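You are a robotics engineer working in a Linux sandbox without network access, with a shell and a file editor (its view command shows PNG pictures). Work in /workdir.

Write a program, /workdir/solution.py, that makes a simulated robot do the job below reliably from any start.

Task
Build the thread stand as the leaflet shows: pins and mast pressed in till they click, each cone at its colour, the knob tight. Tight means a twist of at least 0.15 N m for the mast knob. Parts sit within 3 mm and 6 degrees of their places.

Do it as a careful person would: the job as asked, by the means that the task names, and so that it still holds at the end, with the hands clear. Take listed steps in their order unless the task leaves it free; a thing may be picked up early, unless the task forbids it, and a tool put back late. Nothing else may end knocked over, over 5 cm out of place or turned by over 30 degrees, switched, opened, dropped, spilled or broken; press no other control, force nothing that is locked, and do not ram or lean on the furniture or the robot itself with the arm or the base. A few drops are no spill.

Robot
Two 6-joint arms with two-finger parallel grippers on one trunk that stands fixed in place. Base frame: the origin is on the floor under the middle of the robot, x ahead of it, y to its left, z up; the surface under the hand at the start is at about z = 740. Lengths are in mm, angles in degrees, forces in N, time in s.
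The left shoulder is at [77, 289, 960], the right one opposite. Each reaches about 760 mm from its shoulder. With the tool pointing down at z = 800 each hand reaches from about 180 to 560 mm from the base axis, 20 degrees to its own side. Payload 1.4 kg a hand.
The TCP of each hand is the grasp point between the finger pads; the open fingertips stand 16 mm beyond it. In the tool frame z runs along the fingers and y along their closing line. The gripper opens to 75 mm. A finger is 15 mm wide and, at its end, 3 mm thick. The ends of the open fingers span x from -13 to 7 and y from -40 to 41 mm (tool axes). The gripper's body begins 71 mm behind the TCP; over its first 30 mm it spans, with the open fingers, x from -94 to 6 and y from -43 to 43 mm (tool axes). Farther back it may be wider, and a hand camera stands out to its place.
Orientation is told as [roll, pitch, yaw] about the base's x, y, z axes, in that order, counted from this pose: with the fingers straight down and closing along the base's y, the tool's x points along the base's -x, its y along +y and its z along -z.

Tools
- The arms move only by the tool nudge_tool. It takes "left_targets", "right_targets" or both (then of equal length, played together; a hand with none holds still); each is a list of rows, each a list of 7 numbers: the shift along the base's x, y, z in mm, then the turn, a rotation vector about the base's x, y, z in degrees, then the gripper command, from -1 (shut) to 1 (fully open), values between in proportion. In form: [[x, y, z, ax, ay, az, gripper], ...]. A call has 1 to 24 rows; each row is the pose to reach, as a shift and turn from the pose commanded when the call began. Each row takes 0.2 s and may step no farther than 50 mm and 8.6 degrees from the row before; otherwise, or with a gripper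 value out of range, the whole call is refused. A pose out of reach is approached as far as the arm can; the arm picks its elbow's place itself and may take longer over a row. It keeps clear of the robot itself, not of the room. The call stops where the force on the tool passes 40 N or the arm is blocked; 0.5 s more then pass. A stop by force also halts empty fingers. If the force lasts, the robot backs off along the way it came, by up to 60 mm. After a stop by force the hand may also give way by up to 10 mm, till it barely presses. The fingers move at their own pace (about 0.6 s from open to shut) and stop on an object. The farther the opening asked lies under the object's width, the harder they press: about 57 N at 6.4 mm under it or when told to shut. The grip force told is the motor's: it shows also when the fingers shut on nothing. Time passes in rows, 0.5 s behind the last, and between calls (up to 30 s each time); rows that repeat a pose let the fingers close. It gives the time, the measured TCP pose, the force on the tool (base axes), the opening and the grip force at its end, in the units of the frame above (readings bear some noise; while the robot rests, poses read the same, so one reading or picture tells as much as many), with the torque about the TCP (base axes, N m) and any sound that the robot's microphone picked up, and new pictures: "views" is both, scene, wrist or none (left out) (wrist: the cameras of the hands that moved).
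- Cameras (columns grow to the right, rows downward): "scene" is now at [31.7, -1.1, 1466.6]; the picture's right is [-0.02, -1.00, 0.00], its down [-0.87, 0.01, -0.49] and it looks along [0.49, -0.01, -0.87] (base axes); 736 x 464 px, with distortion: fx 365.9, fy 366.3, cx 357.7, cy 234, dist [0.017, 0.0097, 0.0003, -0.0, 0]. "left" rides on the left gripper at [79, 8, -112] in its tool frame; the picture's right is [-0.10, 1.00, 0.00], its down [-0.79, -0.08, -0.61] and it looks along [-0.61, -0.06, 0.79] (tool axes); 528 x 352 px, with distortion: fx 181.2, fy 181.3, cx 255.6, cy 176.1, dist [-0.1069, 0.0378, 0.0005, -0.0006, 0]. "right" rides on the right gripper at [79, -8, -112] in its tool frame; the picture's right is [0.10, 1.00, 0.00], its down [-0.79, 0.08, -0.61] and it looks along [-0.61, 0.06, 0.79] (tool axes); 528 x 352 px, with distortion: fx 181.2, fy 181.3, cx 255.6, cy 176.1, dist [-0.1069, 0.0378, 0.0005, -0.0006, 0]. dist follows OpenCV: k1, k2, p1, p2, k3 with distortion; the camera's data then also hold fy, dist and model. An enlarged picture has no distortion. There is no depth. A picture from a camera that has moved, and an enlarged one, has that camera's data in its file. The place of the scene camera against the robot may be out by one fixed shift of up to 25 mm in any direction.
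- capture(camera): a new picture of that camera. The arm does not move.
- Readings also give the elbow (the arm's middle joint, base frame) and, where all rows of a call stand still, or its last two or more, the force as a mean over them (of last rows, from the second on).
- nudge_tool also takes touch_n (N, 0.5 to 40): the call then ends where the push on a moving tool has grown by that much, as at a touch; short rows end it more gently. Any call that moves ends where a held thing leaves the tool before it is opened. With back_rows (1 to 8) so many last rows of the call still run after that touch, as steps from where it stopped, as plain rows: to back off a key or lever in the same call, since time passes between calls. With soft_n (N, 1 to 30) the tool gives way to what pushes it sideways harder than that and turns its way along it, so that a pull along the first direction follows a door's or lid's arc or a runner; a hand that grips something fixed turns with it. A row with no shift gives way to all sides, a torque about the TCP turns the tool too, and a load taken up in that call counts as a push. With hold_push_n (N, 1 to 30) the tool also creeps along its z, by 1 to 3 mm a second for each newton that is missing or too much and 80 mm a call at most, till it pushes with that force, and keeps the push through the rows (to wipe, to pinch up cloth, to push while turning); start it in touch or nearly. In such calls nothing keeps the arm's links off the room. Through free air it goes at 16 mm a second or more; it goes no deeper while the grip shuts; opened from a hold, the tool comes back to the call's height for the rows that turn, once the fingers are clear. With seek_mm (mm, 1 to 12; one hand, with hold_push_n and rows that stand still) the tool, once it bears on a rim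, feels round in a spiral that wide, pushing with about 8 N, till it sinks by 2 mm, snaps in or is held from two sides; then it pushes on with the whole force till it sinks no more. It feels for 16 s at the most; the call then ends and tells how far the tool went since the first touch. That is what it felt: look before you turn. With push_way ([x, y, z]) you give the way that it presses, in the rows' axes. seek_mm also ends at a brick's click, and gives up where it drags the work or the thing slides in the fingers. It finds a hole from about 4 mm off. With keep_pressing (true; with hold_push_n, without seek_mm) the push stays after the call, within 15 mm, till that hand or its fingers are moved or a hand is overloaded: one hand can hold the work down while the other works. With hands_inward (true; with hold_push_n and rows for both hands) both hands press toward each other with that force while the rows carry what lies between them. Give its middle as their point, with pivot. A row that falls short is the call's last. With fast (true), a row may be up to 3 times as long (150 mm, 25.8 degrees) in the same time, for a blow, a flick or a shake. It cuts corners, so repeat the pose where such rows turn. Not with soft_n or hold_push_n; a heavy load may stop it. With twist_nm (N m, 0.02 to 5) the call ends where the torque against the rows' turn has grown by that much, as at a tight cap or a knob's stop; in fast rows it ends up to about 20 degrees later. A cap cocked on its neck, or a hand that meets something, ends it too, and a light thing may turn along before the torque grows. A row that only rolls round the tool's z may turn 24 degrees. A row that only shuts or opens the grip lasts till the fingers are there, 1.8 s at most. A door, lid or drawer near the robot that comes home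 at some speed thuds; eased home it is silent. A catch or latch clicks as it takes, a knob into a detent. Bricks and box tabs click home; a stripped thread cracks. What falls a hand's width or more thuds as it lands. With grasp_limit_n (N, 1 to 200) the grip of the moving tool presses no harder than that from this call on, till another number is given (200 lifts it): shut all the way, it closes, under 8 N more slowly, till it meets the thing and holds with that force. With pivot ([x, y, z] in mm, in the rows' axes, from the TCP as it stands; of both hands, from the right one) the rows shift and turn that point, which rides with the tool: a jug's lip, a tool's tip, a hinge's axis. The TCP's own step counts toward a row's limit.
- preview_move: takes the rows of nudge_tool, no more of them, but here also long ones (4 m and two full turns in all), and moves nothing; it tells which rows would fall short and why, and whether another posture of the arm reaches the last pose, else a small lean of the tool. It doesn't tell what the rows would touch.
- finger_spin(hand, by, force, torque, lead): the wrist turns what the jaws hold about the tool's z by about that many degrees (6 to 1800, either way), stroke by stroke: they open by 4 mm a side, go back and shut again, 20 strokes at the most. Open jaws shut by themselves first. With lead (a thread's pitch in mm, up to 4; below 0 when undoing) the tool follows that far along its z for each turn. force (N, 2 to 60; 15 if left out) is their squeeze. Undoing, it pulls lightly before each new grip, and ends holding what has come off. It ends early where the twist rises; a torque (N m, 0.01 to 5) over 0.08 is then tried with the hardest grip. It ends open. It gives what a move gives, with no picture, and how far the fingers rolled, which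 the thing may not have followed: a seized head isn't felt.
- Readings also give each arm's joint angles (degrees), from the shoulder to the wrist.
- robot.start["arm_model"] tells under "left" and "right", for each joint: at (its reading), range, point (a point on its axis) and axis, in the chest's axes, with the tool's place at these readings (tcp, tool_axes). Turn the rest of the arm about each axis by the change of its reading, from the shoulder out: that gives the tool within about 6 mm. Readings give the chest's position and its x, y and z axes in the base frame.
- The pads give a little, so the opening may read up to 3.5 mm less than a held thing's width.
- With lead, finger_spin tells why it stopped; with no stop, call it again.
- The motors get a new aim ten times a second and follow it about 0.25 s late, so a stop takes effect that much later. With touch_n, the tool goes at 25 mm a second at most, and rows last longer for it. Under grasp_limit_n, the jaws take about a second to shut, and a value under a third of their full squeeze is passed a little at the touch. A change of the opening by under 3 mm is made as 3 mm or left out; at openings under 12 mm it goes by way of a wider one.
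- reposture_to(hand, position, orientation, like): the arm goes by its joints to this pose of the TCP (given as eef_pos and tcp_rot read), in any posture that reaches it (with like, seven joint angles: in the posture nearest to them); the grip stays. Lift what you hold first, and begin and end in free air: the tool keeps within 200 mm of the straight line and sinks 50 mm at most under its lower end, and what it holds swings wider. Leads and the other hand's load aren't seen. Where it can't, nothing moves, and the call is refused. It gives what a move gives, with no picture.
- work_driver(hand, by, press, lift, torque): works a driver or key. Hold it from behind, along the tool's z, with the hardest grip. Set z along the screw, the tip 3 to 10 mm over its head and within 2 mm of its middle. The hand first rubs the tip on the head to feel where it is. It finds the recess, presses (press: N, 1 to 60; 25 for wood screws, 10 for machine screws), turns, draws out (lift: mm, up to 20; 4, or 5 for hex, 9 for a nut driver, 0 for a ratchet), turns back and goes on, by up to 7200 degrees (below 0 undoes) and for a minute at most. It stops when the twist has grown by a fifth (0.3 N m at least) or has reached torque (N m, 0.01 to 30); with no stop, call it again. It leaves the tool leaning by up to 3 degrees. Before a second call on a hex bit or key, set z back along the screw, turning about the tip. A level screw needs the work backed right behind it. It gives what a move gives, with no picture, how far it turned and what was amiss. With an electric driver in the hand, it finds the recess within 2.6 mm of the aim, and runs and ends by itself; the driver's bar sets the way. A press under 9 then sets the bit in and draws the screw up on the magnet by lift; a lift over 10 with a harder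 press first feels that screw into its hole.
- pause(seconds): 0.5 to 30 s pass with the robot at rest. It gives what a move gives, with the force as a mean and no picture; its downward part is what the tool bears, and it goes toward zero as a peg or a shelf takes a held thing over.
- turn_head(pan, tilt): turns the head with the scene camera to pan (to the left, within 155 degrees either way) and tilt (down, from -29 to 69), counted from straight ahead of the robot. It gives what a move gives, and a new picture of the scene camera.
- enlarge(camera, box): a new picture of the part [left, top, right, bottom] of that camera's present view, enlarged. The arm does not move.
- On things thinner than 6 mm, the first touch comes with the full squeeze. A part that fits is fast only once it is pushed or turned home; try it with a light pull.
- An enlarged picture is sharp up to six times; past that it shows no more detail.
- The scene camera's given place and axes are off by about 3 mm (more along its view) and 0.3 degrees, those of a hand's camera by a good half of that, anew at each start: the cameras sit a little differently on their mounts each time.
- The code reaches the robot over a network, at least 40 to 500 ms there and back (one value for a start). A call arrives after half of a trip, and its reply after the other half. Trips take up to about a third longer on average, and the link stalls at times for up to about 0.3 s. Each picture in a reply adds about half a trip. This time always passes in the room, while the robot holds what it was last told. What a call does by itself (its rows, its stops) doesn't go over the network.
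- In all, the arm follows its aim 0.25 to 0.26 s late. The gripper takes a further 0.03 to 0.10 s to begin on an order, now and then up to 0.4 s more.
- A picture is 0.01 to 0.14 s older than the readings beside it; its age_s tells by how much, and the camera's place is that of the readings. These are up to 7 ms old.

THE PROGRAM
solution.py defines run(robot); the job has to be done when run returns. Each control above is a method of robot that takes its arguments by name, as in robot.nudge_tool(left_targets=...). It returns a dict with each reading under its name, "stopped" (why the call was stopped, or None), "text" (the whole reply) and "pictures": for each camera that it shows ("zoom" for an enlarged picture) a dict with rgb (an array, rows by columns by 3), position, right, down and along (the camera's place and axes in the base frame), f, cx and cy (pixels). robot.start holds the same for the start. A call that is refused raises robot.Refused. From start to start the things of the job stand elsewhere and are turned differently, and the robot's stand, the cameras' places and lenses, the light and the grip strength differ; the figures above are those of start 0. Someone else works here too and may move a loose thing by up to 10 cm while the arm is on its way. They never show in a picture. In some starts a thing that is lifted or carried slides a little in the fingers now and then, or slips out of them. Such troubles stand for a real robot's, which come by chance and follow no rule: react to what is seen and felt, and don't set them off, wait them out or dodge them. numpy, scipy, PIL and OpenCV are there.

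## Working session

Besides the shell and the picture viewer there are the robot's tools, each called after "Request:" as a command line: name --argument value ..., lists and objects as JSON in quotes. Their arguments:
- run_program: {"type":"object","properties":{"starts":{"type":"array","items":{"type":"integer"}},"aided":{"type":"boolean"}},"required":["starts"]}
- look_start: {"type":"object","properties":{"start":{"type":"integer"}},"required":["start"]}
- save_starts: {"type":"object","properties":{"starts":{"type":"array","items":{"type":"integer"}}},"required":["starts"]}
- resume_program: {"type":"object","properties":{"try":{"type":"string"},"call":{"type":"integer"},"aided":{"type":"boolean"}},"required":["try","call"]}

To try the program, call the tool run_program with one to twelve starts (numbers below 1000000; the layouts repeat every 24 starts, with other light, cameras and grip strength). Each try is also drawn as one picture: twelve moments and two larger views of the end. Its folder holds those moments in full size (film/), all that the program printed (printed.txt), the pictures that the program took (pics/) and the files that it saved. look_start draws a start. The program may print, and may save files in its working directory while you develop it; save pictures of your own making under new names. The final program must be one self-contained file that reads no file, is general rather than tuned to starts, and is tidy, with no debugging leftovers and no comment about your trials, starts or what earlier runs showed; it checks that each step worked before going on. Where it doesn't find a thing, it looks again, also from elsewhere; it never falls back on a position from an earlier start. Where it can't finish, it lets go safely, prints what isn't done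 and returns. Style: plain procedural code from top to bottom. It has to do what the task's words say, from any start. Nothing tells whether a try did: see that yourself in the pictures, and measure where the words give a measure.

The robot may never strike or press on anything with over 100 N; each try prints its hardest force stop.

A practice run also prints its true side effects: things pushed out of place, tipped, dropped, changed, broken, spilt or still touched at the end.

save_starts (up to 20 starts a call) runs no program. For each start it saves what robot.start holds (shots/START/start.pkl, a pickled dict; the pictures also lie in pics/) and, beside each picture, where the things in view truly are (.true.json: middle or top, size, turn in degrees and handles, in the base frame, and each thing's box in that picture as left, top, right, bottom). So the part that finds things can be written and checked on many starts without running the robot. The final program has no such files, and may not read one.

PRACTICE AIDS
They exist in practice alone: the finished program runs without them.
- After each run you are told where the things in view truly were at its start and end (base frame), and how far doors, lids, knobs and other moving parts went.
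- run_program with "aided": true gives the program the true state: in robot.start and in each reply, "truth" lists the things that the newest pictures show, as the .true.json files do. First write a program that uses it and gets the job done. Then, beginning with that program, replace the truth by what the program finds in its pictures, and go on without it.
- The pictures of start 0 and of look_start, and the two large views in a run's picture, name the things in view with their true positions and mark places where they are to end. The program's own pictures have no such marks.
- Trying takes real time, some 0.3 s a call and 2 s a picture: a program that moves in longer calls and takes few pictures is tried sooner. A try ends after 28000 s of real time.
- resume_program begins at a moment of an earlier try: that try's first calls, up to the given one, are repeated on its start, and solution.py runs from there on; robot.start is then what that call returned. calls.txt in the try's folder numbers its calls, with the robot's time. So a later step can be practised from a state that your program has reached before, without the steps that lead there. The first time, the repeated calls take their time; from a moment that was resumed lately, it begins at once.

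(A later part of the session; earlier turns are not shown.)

```bash
cd /workdir/dev/src; cat 30_cameras.py 40_shapes.py
```

```text
# ---------------------------------------------------------------- cameras and edges

GREY = np.array([.33, .34, .33])


def camera_pose(picture):
    axes = np.stack([picture['right'], picture['down'], picture['along']], 1)
    u, _, v = np.linalg.svd(axes)
    return np.array(picture['position'], float), u @ v


def project(view, points, pose=None):
    place, axes = view['pose'] if pose is None else pose
    local = (np.asarray(points, float) - place) @ axes
    depth = np.maximum(local[..., 2], 1.)
    x, y = local[..., 0] / depth, local[..., 1] / depth
    if 'dist' in view:
        r2 = np.minimum(x * x + y * y, 4.)
        k = 1 + r2 * (view['dist'][0] + r2 * view['dist'][1])
        x, y = k * x, k * y
    return np.stack([view['f'] * x + view['cx'], view.get('fy', view['f']) * y + view['cy']], -1)


def in_view(view, points, border=4):
    height, width = view['rgb'].shape[:2]
    pixels = project(view, points)
    ray = np.asarray(points, float) - view['pose'][0]
    ahead = ray @ view['pose'][1][:, 2] > .4 * np.linalg.norm(ray, axis=-1)
    return ahead & (pixels >= border).all(-1) & (pixels <= [width - 1 - border, height - 1 - border]).all(-1)


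def on_level(view, pixels, height):
    """The points at a height that pixels of an undistorted view show."""
    pixels = np.asarray(pixels, float)
    local = np.concatenate([(pixels - [view['cx'], view['cy']]) / view['f'], np.ones(pixels.shape[:-1] + (1,))], -1)
    rays = local @ view['pose'][1].T
    return view['pose'][0] + rays * ((height - view['pose'][0][2]) / np.minimum(rays[..., 2], -.02))[..., None]


def view_of(picture, camera):
    """A picture with its camera's true pose, as far as that is known."""
    view = dict(picture, camera=camera, cx=picture['cx'] - .5, cy=picture['cy'] - .5,
                image=cv2.GaussianBlur(picture['rgb'].astype(np.float32) / 255, (0, 0), .6))
    if camera == 'scene':
        view['pose'] = displaced(camera_pose(picture), S['head_error'])
    else:
        view['pose'] = compose(tool(camera), S[camera]['mount'])
    view['blocked'] = hand_mask(view)
    return view


def lens_of(camera):
    return S['head'] if camera == 'scene' else S[camera]['lens']


def enlarged(camera, box=None):
    """A sharp picture of a box of a camera's view, or of all of it."""
    height, width = lens_of(camera)['rgb'].shape[:2]
    left, top, right, bottom = (0, 0, width - 1, height - 1) if box is None else box
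    wide = min(max(right - left, (bottom - top) * width / height, width / 6), width - 1)
    high = wide * (height - 1) / (width - 1)
    x = np.clip((left + right - wide) / 2, 0, width - 1 - wide)
    y = np.clip((top + bottom - high) / 2, 0, height - 1 - high)
    reply = S['robot'].enlarge(camera=camera, box=[float(v) for v in (x, y, x + wide, y + high)])
    return view_of(reply['pictures']['zoom'], camera)


def close_up(camera, points, margin=10.):
    """A sharp picture that just shows the points, with a margin in mm round them."""
    lens = lens_of(camera)
    pose = displaced(camera_pose(lens), S['head_error']) if camera == 'scene' else compose(tool(camera), S[camera]['mount'])
    points = np.atleast_2d(points)
    pixels = project(lens, points, pose)
    spare = margin * lens['f'] / np.linalg.norm(points - pose[0], axis=1).min()
    return enlarged(camera, np.r_[pixels.min(0) - spare, pixels.max(0) + spare])


# An edge sample is a row: its point, the way out of the shape, the way along the edge, and the colour
# step expected on the way out (zeros: any step).

def line_edge(start, end, outward, spacing, step=(0, 0, 0)):
    start, end = np.asarray(start, float), np.asarray(end, float)
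    count = max(2, int(length(end - start) / spacing))
    points = start + ((np.arange(count) + .7) / (count + .4))[:, None] * (end - start)
    return np.c_[points, np.tile(np.r_[outward, unit(end - start), step], (count, 1))]


def box_edges(x0, x1, y0, y1, z, spacing, step=(0, 0, 0)):
    return np.vstack([line_edge((x0, y0, z), (x1, y0, z), (0, -1, 0), spacing, step),
                      line_edge((x1, y0, z), (x1, y1, z), (1, 0, 0), spacing, step),
                      line_edge((x1, y1, z), (x0, y1, z), (0, 1, 0), spacing, step),
                      line_edge((x0, y1, z), (x0, y0, z), (-1, 0, 0), spacing, step)])


def ring_edge(centre, radius, count, step=(0, 0, 0)):
    angles = (np.arange(count) + .5) * 2 * np.pi / count
    outward = np.c_[np.cos(angles), np.sin(angles), np.zeros(count)]
    return np.c_[centre + radius * outward, outward, np.cross(UP, outward), np.tile(step, (count, 1))]


def placed(edges, pose):
    place, axes = pose
    return np.c_[edges[:, :3] @ axes.T + place, edges[:, 3:6] @ axes.T, edges[:, 6:9] @ axes.T, edges[:, 9:]]


def edge_normals(view, edges, pose=None):
    pixels = project(view, edges[:, :3], pose)
    along = project(view, edges[:, :3] + .05 * edges[:, 6:9], pose) - pixels
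    outward = project(view, edges[:, :3] + .05 * edges[:, 3:6], pose) - pixels
    normals = np.c_[along[:, 1], -along[:, 0]] / np.maximum(np.linalg.norm(along, axis=1), 1e-9)[:, None]
    return pixels, normals * np.where((normals * outward).sum(1) < 0, -1, 1)[:, None]


def find_edges(view, edges, reach, pose=None):
    """Looks across each edge sample, by up to reach pixels: the pixels found, their normals, which were."""
    pixels, normals = edge_normals(view, edges, pose)
    offsets = np.arange(-np.ceil(reach) - 2, np.ceil(reach) + 2.1, .5)
    spots = (pixels[:, None] + offsets[:, None] * normals[:, None]).astype(np.float32)
    colours = cv2.remap(view['image'], spots[..., 0], spots[..., 1], cv2.INTER_LINEAR, borderMode=cv2.BORDER_REPLICATE)
    slopes = 2 * gaussian_filter1d(colours, max(1.6, reach / 5), axis=1, order=1)
    signed = edges[:, 9:].any(1)[:, None]
    strength = np.where(signed, (slopes * edges[:, None, 9:]).sum(2), .6 * np.linalg.norm(slopes, axis=2))
    before, here, after = strength[:, 3:-5], strength[:, 4:-4], strength[:, 5:-3]
    score = np.where((here >= before) & (here > after) & (here > .008), np.sqrt(np.abs(here)), 0)
    best = (score * np.exp(-.5 * (offsets[4:-4] / reach) ** 2)).argmax(1)
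    rows = np.arange(len(edges))
    a, b, c = before[rows, best], here[rows, best], after[rows, best]
    offset = offsets[4:-4][best] + np.clip(.25 * (a - c) / np.minimum(a - 2 * b + c, -1e-9), -.5, .5)
    return pixels + offset[:, None] * normals, normals, score[rows, best] > 0


def fit_edges(scenes, prior, reaches, start=None):
    """Fits numbers with a prior spread (a covariance) to edges in pictures.

    scenes(x) lists (view, edges, camera pose); the reaches are pixels of the sharpest view.  Returns the numbers,
    what the pictures alone tell of them (an information matrix), and the share and the number of the samples
    that lie on an edge.
    """
    stiffness = np.linalg.inv(prior)
    x = np.zeros(len(prior)) if start is None else np.array(start, float)
    told, good = 0 * prior, np.zeros(0, bool)
    for reach in reaches:
        shown = [scene for scene in scenes(x) if len(scene[1])]
        if not shown:
            break
        sizes = [view['f'] / np.linalg.norm(edges[:, :3] - pose[0], axis=1).min() for view, edges, pose in shown]
        found = [find_edges(view, edges, max(1.5, reach * size / max(sizes)), pose)
                 for (view, edges, pose), size in zip(shown, sizes)]
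        pixels, normals, seen = (np.concatenate(part) for part in zip(*found))

        def misses(numbers):
            drawn = np.vstack([project(view, edges[:, :3], pose) for view, edges, pose in scenes(numbers)])
            return ((drawn - pixels) * normals).sum(1)

        miss, slope = jacobian(misses, x)
        scale = max(.35, reach / 4)
        step = np.zeros(len(x))
        for _ in range(6):
            weight = seen / (1 + ((miss + slope @ step) / scale) ** 2) / (2.5 * scale) ** 2
            told = slope.T * weight @ slope
            step = -np.linalg.solve(told + stiffness, slope.T * weight @ miss + stiffness @ x)
        x = x + step
        good = seen & (np.abs(miss + slope @ step) < 1.)
    return x, told, float(good.mean()) if len(good) else 0., int(good.sum())


# ---------------------------------------------------------------- shapes

# A thing is a dict with its kind and its pose: the middle of its foot, and its axes with z along it.
# It is made of pieces, each from one height to another: round with two radii, or square with two half sides.
SHAPES = {
    'pin': (('round', 0, 2.5, 2.8, 4), ('round', 2.5, 74, 4, 4), ('round', 74, 82, 4, 1.5)),
    'disc': (('round', 0, 4.8, 24.8, 24.8),),
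    'holder': (('round', 0, 9.5, 12.5, 12.5), ('round', 9.5, 30.2, 12.5, 9.5)),
    'cone': (('round', 0, 75, 24.15, 17.4), ('round', 75, 85, 9.8, 9.5)),
    'mast': (('square', 0, 1.5, 3.7, 5.7), ('square', 1.5, 160.3, 5, 7), ('square', 160.3, 165, 4, 4),
             ('round', 165, 176.5, 3, 3)),
    'bar': (('square', 0, 8, 9, 138),),
    'knob': (('round', 0, 6, 7, 7), ('round', 6, 16.3, 12.7, 12.7), ('round', 16.3, 19.3, 11.5, 7.9)),
    'base': (('square', 0, 18, 45.5, 158),),
    'rack': (('square', 0, 20.4, 14, 82),),
    'block': (('square', 0, 23, 18, 20),),
    'pedestal': (('round', 0, 7, 20, 20),),
    'cleats': (('square', 0, 10, 54, 166),),
    'mat': (('square', 0, 11, 174, 374),),
    'leaflet': (('square', 0, 302, 1, 212),),
    'chest': (('square', 0, 80, 150, 415),),
    'shoulder': (('round', 0, 160, 75, 75),),
}

# The mouths of the holes in a thing: at which height, how far along y, and their radius.
MOUTHS = {
    'disc': ((0, 0, 4.8), (4.8, 0, 4.8)),
    'holder': ((0, 0, 4.4), (30.2, 0, 4.4)),
    'cone': ((0, 0, 14), (85, 0, 7.2)),
    'bar': tuple((z, y, 3.6) for z in (0, 8) for y in PIN_HOLES),
    'knob': ((0, 0, 3.2),),
}


def distance_to(thing, points):
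    """How far points lie outside a thing (inside: below zero)."""
    local = (points - thing['pose'][0]) @ thing['pose'][1]
    x, y, z = np.abs(local[..., 0]), np.abs(local[..., 1]), local[..., 2]
    distance = np.inf
    for form, low, high, a, b in SHAPES[thing['kind']]:
        if form == 'round':
            across = np.hypot(x, y) - np.interp(z, (low, high), (a, b))
        else:
            across = np.hypot(np.maximum(x - a, 0), np.maximum(y - b, 0)) + np.minimum(np.maximum(x - a, y - b), 0)
        along = np.maximum(low - z, z - high)
        outside = np.hypot(np.maximum(across, 0), np.maximum(along, 0))
        distance = np.minimum(distance, outside + np.minimum(np.maximum(across, along), 0))
    return distance


def height_of(kind):
    return SHAPES[kind][-1][2]


def is_round(kind):
    return SHAPES[kind][0][0] == 'round'


@functools.cache
def hull_points(kind):
    """Points all over the outside of a thing, in its own axes."""
    points = []
    for form, low, high, a, b in SHAPES[kind]:
        for share in np.linspace(0, 1, 2 + int((high - low) / 25)):
            z = low + share * (high - low)
            if form == 'round':
                points += list(ring_edge(z * UP, a + share * (b - a), 16 if a > 5 else 8)[:, :3])
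            else:
                points += [(x, y, z) for x in (-a, a) for y in np.linspace(-b, b, 2 + int(b / 10))]
    return np.array(points, float)


@functools.cache
def size_of(kind):
    """The radius of a ball that holds a thing."""
    return float(np.linalg.norm(hull_points(kind) - height_of(kind) / 2 * UP, axis=1).max())


def hull_of(thing):
    return hull_points(thing['kind']) @ thing['pose'][1].T + thing['pose'][0]


def point_of(thing, height):
    return thing['pose'][0] + thing['pose'][1][:, 2] * height


def middle_of(thing):
    return point_of(thing, height_of(thing['kind']) / 2)


def outline(thing, eye, spacing):
    """The edges of a thing that show from a place, in its own axes."""
    kind, eye = thing['kind'], (eye - thing['pose'][0]) @ thing['pose'][1]
    edges = []
    for form, low, high, a, b in SHAPES[kind]:
        if form == 'square':
            edges += [box_edges(-a, a, -b, b, z, spacing) for z in (low, high)]
            edges += [line_edge((x, y, low), (x, y, high), (x, y, 0), spacing) for x in (-a, a) for y in (-b, b)]
            continue
        edges += [ring_edge(z * UP, radius, 4 + int(6.3 * radius / spacing)) for z, radius in ((low, a), (high, b))
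                  if kind in ('cone', 'knob') or z in (0, height_of(kind))]
        facing = (a + (b - a) / (high - low) * (eye[2] - low)) / max(length(eye[:2]), 1e-6)
        for side in (-1, 1) if abs(facing) < 1 else ():
            out = about_z(heading(eye) + side * np.degrees(np.arccos(facing)))[:, 0]
            edges.append(line_edge(a * out + low * UP, b * out + high * UP, out, spacing))
    edges += [ring_edge(np.array([0, y, z]), radius, 4 + int(6.3 * radius / spacing)) for z, y, radius in MOUTHS.get(kind, ())]
    edges = np.vstack(edges)
    rays = eye - edges[:, :3]
    steps = 2 * size_of(kind) * .65 ** np.arange(12)[:, None] / np.linalg.norm(rays, axis=1)[:, None, None]
    depth = distance_to(dict(kind=kind, pose=(np.zeros(3), EYE3)), edges[:, None, :3] + steps * rays[:, None])
    return edges[depth.min(1) > -.12]


# A finger's sections from its tip back: z, the least x and the thickness (tool axes).
FINGER = np.array([(16, -9, 3), (0, -18, 7), (-20, -30, 14), (-42, -48, 24), (-60, -56, 26)], float)

# A finger's outline as its hand's camera sees it: lines from point to point, and the way out along y.
FINGER_OUTLINE = (((4.8, 3.8, 14.8), (4.8, 7.9, -8.2), 1), ((4.8, 9.5, -13.2), (4.8, 15.8, -28.2), 1),
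                  ((4.8, 0, 14.8), (-5.7, 0, 14.8), -1), ((-5.7, 0, 14.8), (-25.3, 0, -10.2), -1))

# Boxes round the gripper's body, the wrist and the hand's camera: from and to along the tool's x, y and z.
HAND_BOXES = (((-94, 6), (-55, 55), (-115, -60)), ((-90, 2), (-48, 48), (-240, -115)),
              ((0, 105), (-32, 32), (-145, -90)))


def finger_points(width):
    """Points all over the two fingers, in the tool's axes."""
    points = []
    for z in (16, 8, 0, -10, -20, -31, -42, -52, -60):
        low, thick = (np.interp(-z, -FINGER[:, 0], FINGER[:, k]) for k in (1, 2))
        points += [(x, y + width / 2, z) for x in np.linspace(low, 5, 2 + int(-low / 15)) for y in (0, thick)]
    return np.array(points), np.array(points) * [1, -1, 1]


def hand_balls(hand):
    """Balls (x, y, z, radius) in the tool's axes that cover the shut hand, and how each goes along as it opens."""
    lens, axes = S[hand]['mount']
    camera = lens - 11 * axes[:, 2]
    body = [(x, y, -73, 12) for x in (-84, -64, -44, -24, -4) for y in (-42, -14, 14, 42)]
    body += [(-44, 0, -112, 32), (-44, 0, -150, 34), (-44, 0, -185, 45), (-85, 0, -105, 18), (*camera, 19)]
    body += [(x, camera[1], -124, 10) for x in (5, 25, 45, 65)]
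    fingers = finger_points(0)
    balls = np.vstack([np.c_[np.vstack(fingers), np.zeros(2 * len(fingers[0]))], body])
    return balls, np.r_[np.repeat([.5, -.5], len(fingers[0])), np.zeros(len(body))]


def forearm_points(hand, poses):
    """Points along the forearm, the wrist and the motor that stands out from it, for a stack of the tool's poses."""
    first, second, third, fourth = np.radians(joints_for(hand, poses)[0].T[:4])
    pitch = second + third + fourth
    slopes = np.stack([second, second + third - np.radians(FOREARM_BEND), pitch, pitch - np.pi / 2], 1)
    links = [(UPPER_ARM, FOREARM * share, 0, 0) for share in (.4, .6, .8, 1)]
    links = np.array(links + [(UPPER_ARM, FOREARM, WRIST, 0), (UPPER_ARM, FOREARM, WRIST - 10, 55)]).T
    out, azimuth = 20 + np.sin(slopes) @ links, side_of(hand) * first[:, None]
    points = np.stack([out * np.cos(azimuth), out * np.sin(azimuth), np.cos(slopes) @ links], -1)
    return points + shoulder(hand) + S[hand]['errors'][6:9]


def gaps(points, radii, things, far=40.):
    """For each row of balls, the least gap to any of the things, up to far."""
    least = np.full(len(points), float(far))
    low, high = points.min(1) - radii.max() - far, points.max(1) + radii.max() + far
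    for thing in things:
        hull = hull_of(thing)
        rows = np.flatnonzero((low < hull.max(0)).all(1) & (high > hull.min(0)).all(1))
        offsets = np.abs(points[rows] - (hull.max(0) + hull.min(0)) / 2) - np.ptp(hull, axis=0) / 2
        row, column = np.nonzero(np.maximum(np.maximum(offsets[..., 0], offsets[..., 1]), offsets[..., 2]) < radii + far)
        np.minimum.at(least, rows[row], distance_to(thing, points[rows[row], column]) - radii[column])
    return least


def arm_points(hand, poses, widths):
    """The balls of a hand and its forearm in the room, for a stack of poses: their middles and their radii."""
    balls, spread = hand_balls(hand)
    points = balls[:, :3] @ np.swapaxes(poses[1], 1, 2) + poses[0][:, None]
    points += spread[:, None] * (np.reshape(widths, (-1, 1)) * poses[1][:, :, 1])[:, None]
    forearm = forearm_points(hand, poses)
    return np.concatenate([points, forearm], 1), np.r_[balls[:, 3], np.full(forearm.shape[1], 40.)]


def standing_things(without=()):
    held = [S[hand]['holds'] for hand in HANDS]
    return [thing for thing in S['fixed'] + S['parts']
            if thing['pose'] is not None and not any(thing is t for t in (*without, *held))]


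def held_pose(hand, tool_pose=None):
    return compose(tool(hand) if tool_pose is None else tool_pose, S[hand]['holds']['in_hand'])


def bulk(hand, poses):
    """The balls of a hand, its forearm and its load, for a stack of poses: their middles and their radii."""
    points, radii = arm_points(hand, poses, max(opening(hand), 37.5 * (S[hand]['grip'] + 1)))
    held = S[hand]['holds']
    if held is None:
        return points, radii
    load = hull_of(dict(held, pose=held['in_hand'])) @ np.swapaxes(poses[1], 1, 2) + poses[0][:, None]
    return np.concatenate([points, load], 1), np.r_[radii, np.zeros(load.shape[1])]


def hand_mask(view):
    """Marks the pixels that a hand covers: the camera's own, or for the head camera one that holds a thing."""
    mask = np.zeros(view['rgb'].shape[:2], np.uint8)
    for hand in HANDS:
        own = view['camera'] == hand
        if own or (view['camera'] == 'scene' and S[hand]['holds'] is not None):
            eye = S[hand]['mount'] if own else compose(inverse(tool(hand)), view['pose'])
            boxes = [list(itertools.product(*box)) for box in HAND_BOXES[:1 if own else 3]]
            for piece in (*finger_points(opening(hand)), *boxes):
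                corners = np.clip(project(view, piece, eye), -9000, 9000)
                cv2.fillConvexPoly(mask, cv2.convexHull(corners.astype(np.int32)), 1)
            mask = cv2.dilate(mask, np.ones((int(4 * view['f'] / length(eye[0])) | 1,) * 2, np.uint8))
    return mask


def hidden(view, points, without=()):
    """Which points other things or a hand hide in a view."""
    eye = view['pose'][0]
    rays = eye - points
    far = np.linalg.norm(rays, axis=1)
    rays = rays / far[:, None]
    things = [thing for thing in standing_things(without) if thing['kind'] in (*RESTS, 'base')]
    things += [dict(kind=S[hand]['holds']['kind'], pose=held_pose(hand)) for hand in HANDS
               if S[hand]['holds'] is not None and not any(S[hand]['holds'] is t for t in without)]
    covered = np.zeros(len(points), bool)
    for thing in things:
        size = size_of(thing['kind'])
        closest = ((middle_of(thing) - points) * rays).sum(1)
        near = np.linalg.norm(points + closest[:, None] * rays - middle_of(thing), axis=1) < size + 2
        if near.any():
            steps = np.clip(closest[near, None] + np.arange(-size, size + 3, 3.), 4, far[near, None])
            gaps = distance_to(thing, points[near, None] + steps[..., None] * rays[near, None]).min(1)
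            covered[near] |= gaps < (-.5 if thing['kind'] in ('base', 'disc') else 1.)
    u, v = np.clip(project(view, points), 0, np.array(view['blocked'].shape[::-1]) - 1).astype(int).T
    return covered | (view['blocked'][v, u] > 0)


def visible(view, edges, without=()):
    keep = in_view(view, edges[:, :3])
    keep[keep] = ~hidden(view, edges[keep, :3], without)
    return keep
```

```bash
cd /workdir/dev/src; cat 60_parts.py
```

```text
# ---------------------------------------------------------------- finding the parts

# Hue, saturation and brightness, each from .. to, where the mat counts as a grey of .25.
TINTS = {
    'yellow': ((38, 62, .68, 1, .15, 9), (42, 62, .45, 1, .15, 9), (56, 80, .33, 1, .7, 9)),
    'green': ((90, 150, .24, 1, .1, 9),), 'red': ((-18, 13, .4, 1, .12, 9),), 'blue': ((200, 240, .24, 1, .12, 9),),
    'knob': ((12, 33, .66, 1, .22, 9), (8, 24, .8, 1, .1, 9), (12, 38, .66, 1, .6, 9),
             (12, 33, .6, 1, .6, 9), (12, 29, .5, 1, .4, 9)),
    'bar': ((138, 195, .11, .5, .1, 9),), 'disc': ((-40, 320, 0, .17, .37, .72),),
    'holder': ((-40, 320, 0, .27, .31, 9),), 'pin': ((-40, 320, 0, .62, .08, .75),),
    'mast': ((-40, 320, 0, .62, .08, .75),), 'rack': ((26, 46, .3, .75, .16, 9),),
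    'block': ((26, 46, .3, .75, .16, 9),), 'leaflet': ((-40, 320, 0, .22, .42, 9),),
    'mirror': ((-40, 320, 0, .62, .08, 9),),
}

# The ways in which a thing can rest, as turns from upright.
STANDING, HEADSTAND = (0, 0, 0), (180, 0, 0)
RESTS = {
    'pin': (STANDING, (0, 90, 0)), 'disc': (STANDING,), 'holder': (STANDING, (0, 98.2, 0), HEADSTAND),
    'cone': (STANDING, (0, 95.3, 0)), 'mast': (STANDING, (0, 90, 0), (69.28, 69.28, 69.28)), 'bar': (STANDING,),
    'knob': (STANDING, (0, 90, 0), HEADSTAND), 'rack': (STANDING,), 'block': (STANDING,),
    'leaflet': ((0, 30, 0),),
}
STEEL = ('pin', 'mast')
FIXTURES = ('leaflet', 'rack', 'block')
PEDESTAL, SOCKET = 8., 12.
PIN_TOP = DECK - SOCKET + height_of('pin')
FAIR = .42  # the least share of a thing's outline that lies on edges where it truly is
SURE = .68  # the least score of a sure find


def tint_of(thing):
    """Steel that lies may mirror a lamp."""
    lying = thing['kind'] in STEEL and thing['pose'] is not None and not is_upright(thing)
    return 'mirror' if lying else thing.get('colour', thing['kind'])


def on_mat(points, margin=0.):
    x, y, _ = np.moveaxis((points - S['base'][0]) @ S['base'][1], -1, 0)
    return (np.abs(x + 70.15) < 174.15 - margin) & (np.abs(y) < 374 - margin)


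def ground(points, width=0.):
    """The height of what a thing of that half width would rest on at points: the base, the mat or the table."""
    x, y, _ = np.moveaxis((points - S['base'][0]) @ S['base'][1], -1, 0)
    on_deck = (np.abs(x + 9.5) < 45.5) & (np.abs(y) < 158)
    return np.where(on_deck, DECK, np.where(on_mat(points, -width), MAT, TABLE))


def fixture(kind):
    return next(thing for thing in S['fixed'] if thing['kind'] == kind)


def resting_pose(kind, axes, spot):
    """The pose of a thing with its middle over a spot and its lowest point as high as that."""
    middle = axes[:, 2] * height_of(kind) / 2
    return spot - [middle[0], middle[1], (hull_points(kind) @ axes[2]).min()], axes


def is_upright(thing):
    return thing['pose'][1][2, 2] > .9


def sample(image, view, points):
    pixels = project(view, points).astype(np.float32).reshape(-1, points.shape[-2], 2)
    values = [cv2.remap(image, pixels[k:k + 30000], None, cv2.INTER_LINEAR) for k in range(0, len(pixels), 30000)]
    return np.concatenate(values).reshape(points.shape[:-1] + image.shape[2:])


def balance(view):
    """Takes the mat's colour as this camera's grey."""
    spots = np.array([on_base(x, y, MAT - DECK)[0] for x in range(-230, 100, 15) for y in range(-360, 361, 15)])
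    spots = spots[in_view(view, spots)]
    spots = spots[~hidden(view, spots)]
    if len(spots) > 60:
        S['grey'][view['camera']] = np.median(sample(view['image'], view, spots), 0)


def tint_map(view, tint):
    if 'hsv' not in view:
        view['even'] = (view['image'] * .25 / S['grey'][view['camera']]).astype(np.float32)
        view['hsv'] = cv2.cvtColor(view['even'], cv2.COLOR_RGB2HSV)
        view['hsv'][..., 0] = (view['hsv'][..., 0] + 40) % 360 - 40
    masks = [cv2.inRange(view['hsv'], np.float32(limits[::2]), np.float32(limits[1::2])) for limits in TINTS[tint]]
    return (np.max(masks, 0) > 0).astype(np.float32)


def silhouette(thing, eye, count):
    """Points round a thing as it shows from a place, the way out of it at each, and which lie on a cone's card."""
    points = hull_of(thing)
    sight = unit(middle_of(thing) - eye)
    local = (points - eye) @ swing(-UP, sight)
    flat = -1000 * local[:, :2] / local[:, 2:]
    ring = cv2.convexHull(flat.astype(np.float32), returnPoints=False).ravel()
    ring = np.r_[ring, ring[0]]
    way = np.r_[0, np.cumsum(np.linalg.norm(np.diff(flat[ring], axis=0), axis=1))]
    at = np.interp((np.arange(count) + .5) / count * way[-1], way, np.arange(len(ring)))
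    start, end = points[ring[at.astype(int)]], points[ring[at.astype(int) + 1]]
    rim = start + (at % 1)[:, None] * (end - start)
    out = np.cross(end - start, sight)
    out *= (np.sign(((rim - middle_of(thing)) * out).sum(1)) / np.linalg.norm(out, axis=1))[:, None]
    heights = (rim - thing['pose'][0]) @ thing['pose'][1][:, 2]
    return rim, out, (thing['kind'] == 'cone') & ((heights < 3) | (heights > 76))


def likeness(view, tinted, kind, rim, out, card, step):
    """How well each point of a silhouette fits: the thing's tint inside, and something else outside."""
    inner, outer = sample(tinted, view, rim - 1.3 * step * out), sample(tinted, view, rim + step * out)
    change = sample(view['even'], view, rim - step * out) - sample(view['even'], view, rim + step * out)
    edge = np.minimum(np.linalg.norm(change, axis=-1) / .12, 1)
    if kind in STEEL:
        return inner * edge
    return np.where(card, edge * (1 - outer) * inner.mean(-1, keepdims=True) ** .5,
                    inner * (.2 + .5 * edge + .3 * (1 - outer)))


def ends_agree(view, thing):
    """Whether the end that a cone or the knob shows looks as it should: that tells which way it stands."""
    eye = (view['pose'][0] - thing['pose'][0]) @ thing['pose'][1]
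    top, height = eye[2] > 0, height_of(thing['kind'])

    def ring(image, z, radius):
        return sample(image, view, placed(ring_edge(z * UP, radius, 12), thing['pose'])[:, :3]).mean()

    if thing['kind'] not in ('cone', 'knob') or abs(unit(eye)[2]) < .25:
        return 1.
    if thing['kind'] == 'knob':
        return float(top == (ring(view['image'], height * top, 1) > .75 * ring(view['image'], height * top, 5.5)))
    tinted = tint_map(view, tint_of(thing))
    shares = (ring(tinted, 75, 14), 1 - ring(tinted, height, 3)) if top else (1 - ring(tinted, 0, 18), 1 - ring(tinted, 0, 7))
    return float(np.minimum(1.6 * np.array(shares), 1).mean())


def evidence(view, thing):
    """How well a view bears a thing's pose out, from 0 to 1; None where too little of it shows."""
    rim, out, card = silhouette(thing, view['pose'][0], 60)
    keep = in_view(view, rim, 3)
    keep[keep] = ~hidden(view, rim[keep] - 1.5 * out[keep], [thing])
    if keep.sum() < 16:
        return None
    step = max(1.2, 1.3 * length(middle_of(thing) - view['pose'][0]) / view['f'])
    tinted = tint_map(view, tint_of(thing))
    return float(likeness(view, tinted, thing['kind'], rim[keep], out[keep], card[keep], step).mean())


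def fit_thing(thing, views, spread, reach, frame=None, plays=()):
    """Fits a thing's pose to views; plays are the covariances of the cameras' places, if these are not exact.

    The spread is that of its place and turn, in the room's axes or in a frame; reach is that of the search in mm.
    Returns the pose and the share of its outline that lies on edges.
    """
    kind, pose = thing['kind'], thing['pose']
    (middle, axes), axis = frame or (middle_of(thing), EYE3), pose[1][:, 2]
    scale = min(length(middle_of(thing) - view['pose'][0]) / view['f'] for view in views)

    def outcome(x):
        angles = axes @ x[3:6]
        turned = turn(angles - (angles @ axis) * axis * is_round(kind))
        return middle + axes @ x[:3] + turned @ (pose[0] - middle), turned @ pose[1]

    def scenes(x):
        shifts = np.r_[x[6:], 0, 0, 0].reshape(-1, 3)
        return [(view, placed(edges, outcome(x)), shifted(view['pose'], shift))
                for view, edges, shift in zip(views, models, shifts)]

    prior = block_diag(np.diag(np.square(spread)), *plays)
    x, share = None, 0.
    for reaches in (np.geomspace(max(reach / scale, 2.5), 2.5, 5), (2.5, 1.5)):
        now = thing if x is None else dict(thing, pose=outcome(x))
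        models = [outline(now, view['pose'][0], max(1.5, 2 * scale, size_of(kind) / 20)) for view in views]
        models = [edges[visible(view, placed(edges, now['pose']), [thing])] for view, edges in zip(views, models)]
        x, _, share, _ = fit_edges(scenes, prior, reaches, x)
    return outcome(x), share


def contrasts(view, points, across):
    """How plainly a view shows an edge at points, from 0 to 1; middling where it does not show them."""
    inner, outer = sample(view['image'], view, points - across), sample(view['image'], view, points + across)
    contrast = np.linalg.norm(inner - outer, axis=-1) / (.04 + .1 * np.linalg.norm(inner + outer, axis=-1))
    shown = in_view(view, points) & (sample(view['blocked'], view, points) == 0)
    return np.where(shown, np.minimum(contrast, 1), .4)


def edge_scores(view, thing, slides):
    """How well a thing's outline lies on edges of a view, for each of many shifts."""
    edges = placed(outline(thing, view['pose'][0], max(2.5, size_of(thing['kind']) / 15)), thing['pose'])
    across = edge_normals(view, edges)[1] @ view['pose'][1][:, :2].T
    return contrasts(view, edges[:, :3] + slides[:, None], across).mean(1)


def foot_score(view, thing):
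    """How plainly a view shows a pin or the mast to end at its foot and not above it, from 0 to 1."""
    rim, out, _ = silhouette(thing, view['pose'][0], 240)
    axis = thing['pose'][1][:, 2]
    foot = out @ axis < .75 * (out @ axis).min()
    if not in_view(view, rim[foot]).all() or thing['pose'][0][2] < ground(thing['pose'][0]):
        return 0.
    if hidden(view, rim[foot], [thing]).mean() > .5:
        return .85
    heights = np.r_[0, np.arange(5, 18, 1.5)]
    steps = np.median(contrasts(view, rim[foot] + heights[:, None, None] * axis, out[foot]), 1)
    return min(2.5 * steps[0], 1.) * min(1.5 - steps[1:].max(), 1.)


def refit(thing, views, plays, starts, slides, spread, frame=None):
    """Fits a thing that may be well off its pose, from the best of some starts with all of the slides.

    Takes the fit on as its pose if enough of its outline lies on edges of the first view; returns that share.
    A pin or mast in a hand, whose frame is then given, has to show its foot, as its long sides fit anywhere.
    """
    before, hull = thing['pose'], hull_of(thing)

    def drawback(poses):
        moved = hull_points(thing['kind'])[::3] @ poses[1].T + poses[0][..., None, :] - hull[::3]
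        moved = np.linalg.norm(moved, axis=-1).mean(-1)
        return .1 * np.tanh(moved / 5) + .003 * moved

    def credit(pose):
        return foot_score(views[0], dict(thing, pose=pose)) if frame and thing['kind'] in STEEL else 1.

    trials = []
    for start in starts:
        scores = sum(weight * edge_scores(view, dict(thing, pose=start), slides) for view, weight in zip(views, (.75, .25)))
        scores = scores * credit(start) - drawback(shifted(start, slides))
        for _ in slides[:3]:
            best = slides[scores.argmax()]
            trials.append((scores.max(), shifted(start, best)))
            scores[np.linalg.norm(slides - best, axis=1) < 3.5] = -1
    fits = []
    for thing['pose'] in [before] + [pose for _, pose in sorted(trials, key=lambda trial: -trial[0])[:5]]:
        fits.append(fit_thing(thing, views, spread, 2.5, frame, plays))
    note('refit', fits, before, [credit(fit[0]) for fit in fits])  #DEV
    thing['pose'] = max(fits, key=lambda fit: fit[1] * credit(fit[0]) - drawback(fit[0]))[0]
    share = fit_thing(thing, views[:1], (.4, .4, .4, .2, .2, .2), 0, None, plays[:1])[1] * credit(thing['pose'])
    if share < FAIR:
        thing['pose'] = before
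    return share


def resting_spread(thing, shift):
    turns = not (is_round(thing['kind']) and abs(thing['pose'][1][2, 2]) > .9)
    return np.array([shift, shift, .2, .3, .3, 60 * shift / size_of(thing['kind']) if turns else .1])


def uncovered(view, things):
    """Marks the pixels that show none of some things."""
    mask = np.ones(view['rgb'].shape[:2], np.float32)
    for thing in things:
        if thing['pose'] is not None and in_view(view, hull_of(thing), -200).all():
            cv2.fillConvexPoly(mask, cv2.convexHull(project(view, hull_of(thing)).round().astype(np.int32)), 0)
    return mask


def resting_axes(kind, rest):
    if kind == 'leaflet':
        yaws = np.arange(-24, 25, 2.)
    elif kind in FIXTURES or (kind != 'bar' and rest in (STANDING, HEADSTAND)):
        yaws = [0.]
    else:
        yaws = np.arange(0, 180 if kind == 'bar' else 360, min(250 / size_of(kind), 15))
    return [S['base'][1] @ about_z(yaw) @ turn(rest) for yaw in yaws]


def sockets(kind):
    """Where the foot of a pin or of the mast can be while it stands: in its holder or in the base."""
    stand = fixture('rack' if kind == 'pin' else 'block')['pose']
    spots = [on_base(0, y, z)[0] for y in (PIN_HOLES if kind == 'pin' else (0,)) for z in (-SOCKET, 5 - SOCKET)]
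    if stand is not None:
        spots += [stand[0] + y * stand[1][:, 1] for y in (np.arange(-75, 76) if kind == 'pin' else (0,))]
    return np.array(spots)


def candidates(view, thing, rests, lift):
    """The likeliest poses of a thing in a view, best first and well apart."""
    kind, eye = thing['kind'], view['pose'][0]
    pace = 7. if kind == 'leaflet' else 2.5
    free = uncovered(view, [known for known in standing_things([thing]) if known['kind'] in (*HOLDS, 'leaflet')])
    tinted = tint_map(view, tint_of(dict(thing, pose=(0, turn(rests[0]))))) * free
    blur = 1.2 * pace * view['f'] / length(S['base'][0] - eye)
    near = cv2.GaussianBlur(tinted, (0, 0), blur) + .2 * cv2.GaussianBlur(1 - free, (0, 0), blur)
    if kind in STEEL:
        detail = np.abs(view['even'] - cv2.GaussianBlur(view['even'], (0, 0), blur)).sum(2)
        near *= cv2.GaussianBlur(detail, (0, 0), blur) > .03
    x, y = np.meshgrid(np.arange(-340, 300, pace), np.arange(-560, 560, pace))
    grid = np.stack([x.ravel(), y.ravel(), 0 * x.ravel()], 1) @ S['base'][1].T + S['base'][0]
    found = []
    for rest in rests:
        overhang = 0. if rest in (STANDING, HEADSTAND) else .8 * SHAPES[kind][0][3]
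        grid[:, 2] = TABLE if kind == 'leaflet' else ground(grid, overhang) + lift * on_mat(grid)
        spots = grid[grid[:, 2] == MAT] if kind in ('rack', 'block') else grid
        if kind in STEEL and rest == STANDING:
            spots = sockets(kind)
        else:
            middle = middle_of(dict(kind=kind, pose=resting_pose(kind, turn(rest), np.zeros(3))))
            middles = (spots + middle)[:, None]
            likely = novelty(thing, middles + ring_edge(0, 5, 6)[:, :3]).mean(1) > -.25 - (view is not S['overview'])
            spots = spots[likely & (sample(near, view, middles)[:, 0] > .25)]
        spots = spots[in_view(view, spots + [0, 0, 10])]
        cells = spots[:, 0] // 110 * 100 + spots[:, 1] // 110
        for cell in np.unique(cells):
            here = spots[cells == cell]
            for axes in resting_axes(kind, rest):
                rim, out, card = silhouette(dict(kind=kind, pose=resting_pose(kind, axes, here.mean(0))), eye, 36)
                rims = rim + (here - here.mean(0))[:, None]
                shown = sample(free, view, rims - pace * out)
                fits = likeness(view, tinted, kind, rims, out, card, .8 * pace) + novelty(thing, rims - .6 * pace * out)
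                scores = (fits * shown).sum(1) / (.7 * shown + .3).sum(1)
                for _ in range(3 if kind == 'pin' else 1):
                    best = scores.argmax()
                    found.append((scores[best], rest, resting_pose(kind, axes, here[best])))
                    scores[np.linalg.norm(here - here[best], axis=1) < 20] = 0
    chosen = []
    for score, rest, pose in sorted(found, key=lambda entry: -entry[0]):
        if score > .3 and not any(rest == r and length(pose[0] - p[0]) < 15 for r, p in chosen):
            chosen.append((rest, pose))
    return [pose for _, pose in chosen[:6]]


def perches(view, thing):
    """The likeliest poses of a cone that hangs askew on one of the pins."""
    poses = []
    for y, yaw, tilt, depth in itertools.product(PIN_HOLES, range(0, 360, 20), (15, 27, 39), (20, 30, 42)):
        axes = about_z(yaw) @ turn([0, tilt, 0])
        poses.append((on_base(0, y, PIN_TOP - DECK)[0] - axes @ [-tilt / 3, 0, depth], axes))
    return sorted(poses, key=lambda pose: -(evidence(view, dict(thing, pose=pose)) or 0))[:3]


def novelty(thing, points):
    """What speaks for a handled thing being at each of some points: the overview has to show a change there."""
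    view = S['overview']
    return sample(view['news'], view, points) * in_view(view, points) if thing['handled'] else np.zeros(points.shape[:-1])


def score_fit(view, thing, spread, reach):
    """Fits a thing to a view; returns how sure the find is, from 0 to about 1, and the share that lies on edges."""
    thing['pose'], share = fit_thing(thing, [view], spread, reach)
    seen = evidence(view, thing) or 0
    if seen and thing['kind'] not in STEEL:
        seen = max(seen, share - .25)
    elif seen and not is_upright(thing):
        seen = (seen + share) / 2
    rim, out, _ = silhouette(thing, S['overview']['pose'][0], 36)
    news = novelty(thing, rim - 1.5 * out) * ~hidden(S['overview'], rim - 1.5 * out, [thing])
    return seen + .4 * (share - .8) - .4 * (1 - ends_agree(view, thing)) + news.mean(), share


def fit_ends(view, thing):
    """A lying pin or mast fits its long sides anywhere along them and either way round, so its ends have to decide.

    Returns how plainly they show.
    """
    kind, middle, axis = thing['kind'], middle_of(thing), thing['pose'][1][:, 2]
    (_, low, high, *_), fits = SHAPES[kind][1], []
    spot = np.r_[middle[:2], hull_of(thing)[:, 2].min()]
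    slides = np.arange(-24, 24, .5)[:, None] * axis
    for way, rest in itertools.product((axis, -axis), RESTS[kind][1:]):
        thing['pose'] = resting_pose(kind, about_z(heading(way)) @ turn(rest), spot)
        thing['pose'] = fit_thing(thing, [view], resting_spread(thing, 2.), 4.)[0]
        edges = outline(thing, view['pose'][0], 1.)
        ends = placed(edges[(edges[:, 2] < low + .1) | (edges[:, 2] > high - .1)], thing['pose'])
        across = .6 * edge_normals(view, ends)[1] @ view['pose'][1][:, :2].T
        scores = contrasts(view, ends[:, :3] + slides[:, None], across).mean(1)
        thing['pose'] = shifted(thing['pose'], slides[scores.argmax()])
        thing['pose'], share = fit_thing(thing, [view], resting_spread(thing, 1.), 1.)
        fits.append((scores.max(), share, thing['pose']))
        note('ends', scores.max(), share, middle_of(thing) - S['base'][0], way, rest)  #DEV
    plainness, _, thing['pose'] = max(fits, key=lambda fit: fit[0] + fit[1])
    return plainness


def search(view, thing, rests, lift):
    """Looks for a thing all over a view; returns how sure the find is.

    A part that fits badly as it would rest on a level may lean on the edge of something.
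    """
    kind, best = thing['kind'], (0., None)
    for thing['pose'] in candidates(view, thing, rests, lift):
        fixed = kind in FIXTURES or (kind in STEEL and is_upright(thing))
        play = 8. if kind == 'leaflet' else .6 if kind in STEEL and fixed else 3.
        score, share = score_fit(view, thing, resting_spread(thing, play), 1.4 * play + 1)
        if tint_of(thing) == 'mirror' and score > .3:
            ends = fit_ends(view, thing)
            score, share = score_fit(view, thing, resting_spread(thing, 1.), 1.)
            score += min(ends, .5) - .35
            note('say', 'rod', score, share, ends, middle_of(thing) - S['base'][0], thing['pose'][1][:, 2])  #DEV
        found = [(score, thing['pose'])]
        if not fixed and tint_of(thing) != 'mirror' and .3 < score and share < .55:
            level = thing['pose']
            for step in ((0, 0, 0, 0, 0, 0), *(np.r_[0, 0, 4, way * np.cross(UP, level[1][:, 2])] for way in (-7, 7))):
                thing['pose'] = displaced(level, np.array(step, float))
                found.append((score_fit(view, thing, (3, 3, 3, 6, 6, 6), 6.)[0] - .08, thing['pose']))
        note('candidate', thing, found, share)  #DEV
        best = max([best] + [entry for entry in found if entry[0] > .5], key=lambda entry: entry[0])
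    for thing['pose'] in perches(view, thing) if kind == 'cone' and thing['handled'] and best[0] < SURE else ():
        score = [score_fit(view, thing, (5, 5, 5, 8, 8, 8), reach)[0] - .08 for reach in (12, 7, 3)][-1]
        note('say', 'perch', score, thing['pose'][0] - S['base'][0], thing['pose'][1][:, 2])  #DEV
        best = max(best, (score * (score > .5), thing['pose']), key=lambda entry: entry[0])
    thing['pose'] = best[1]
    return best[0]
```

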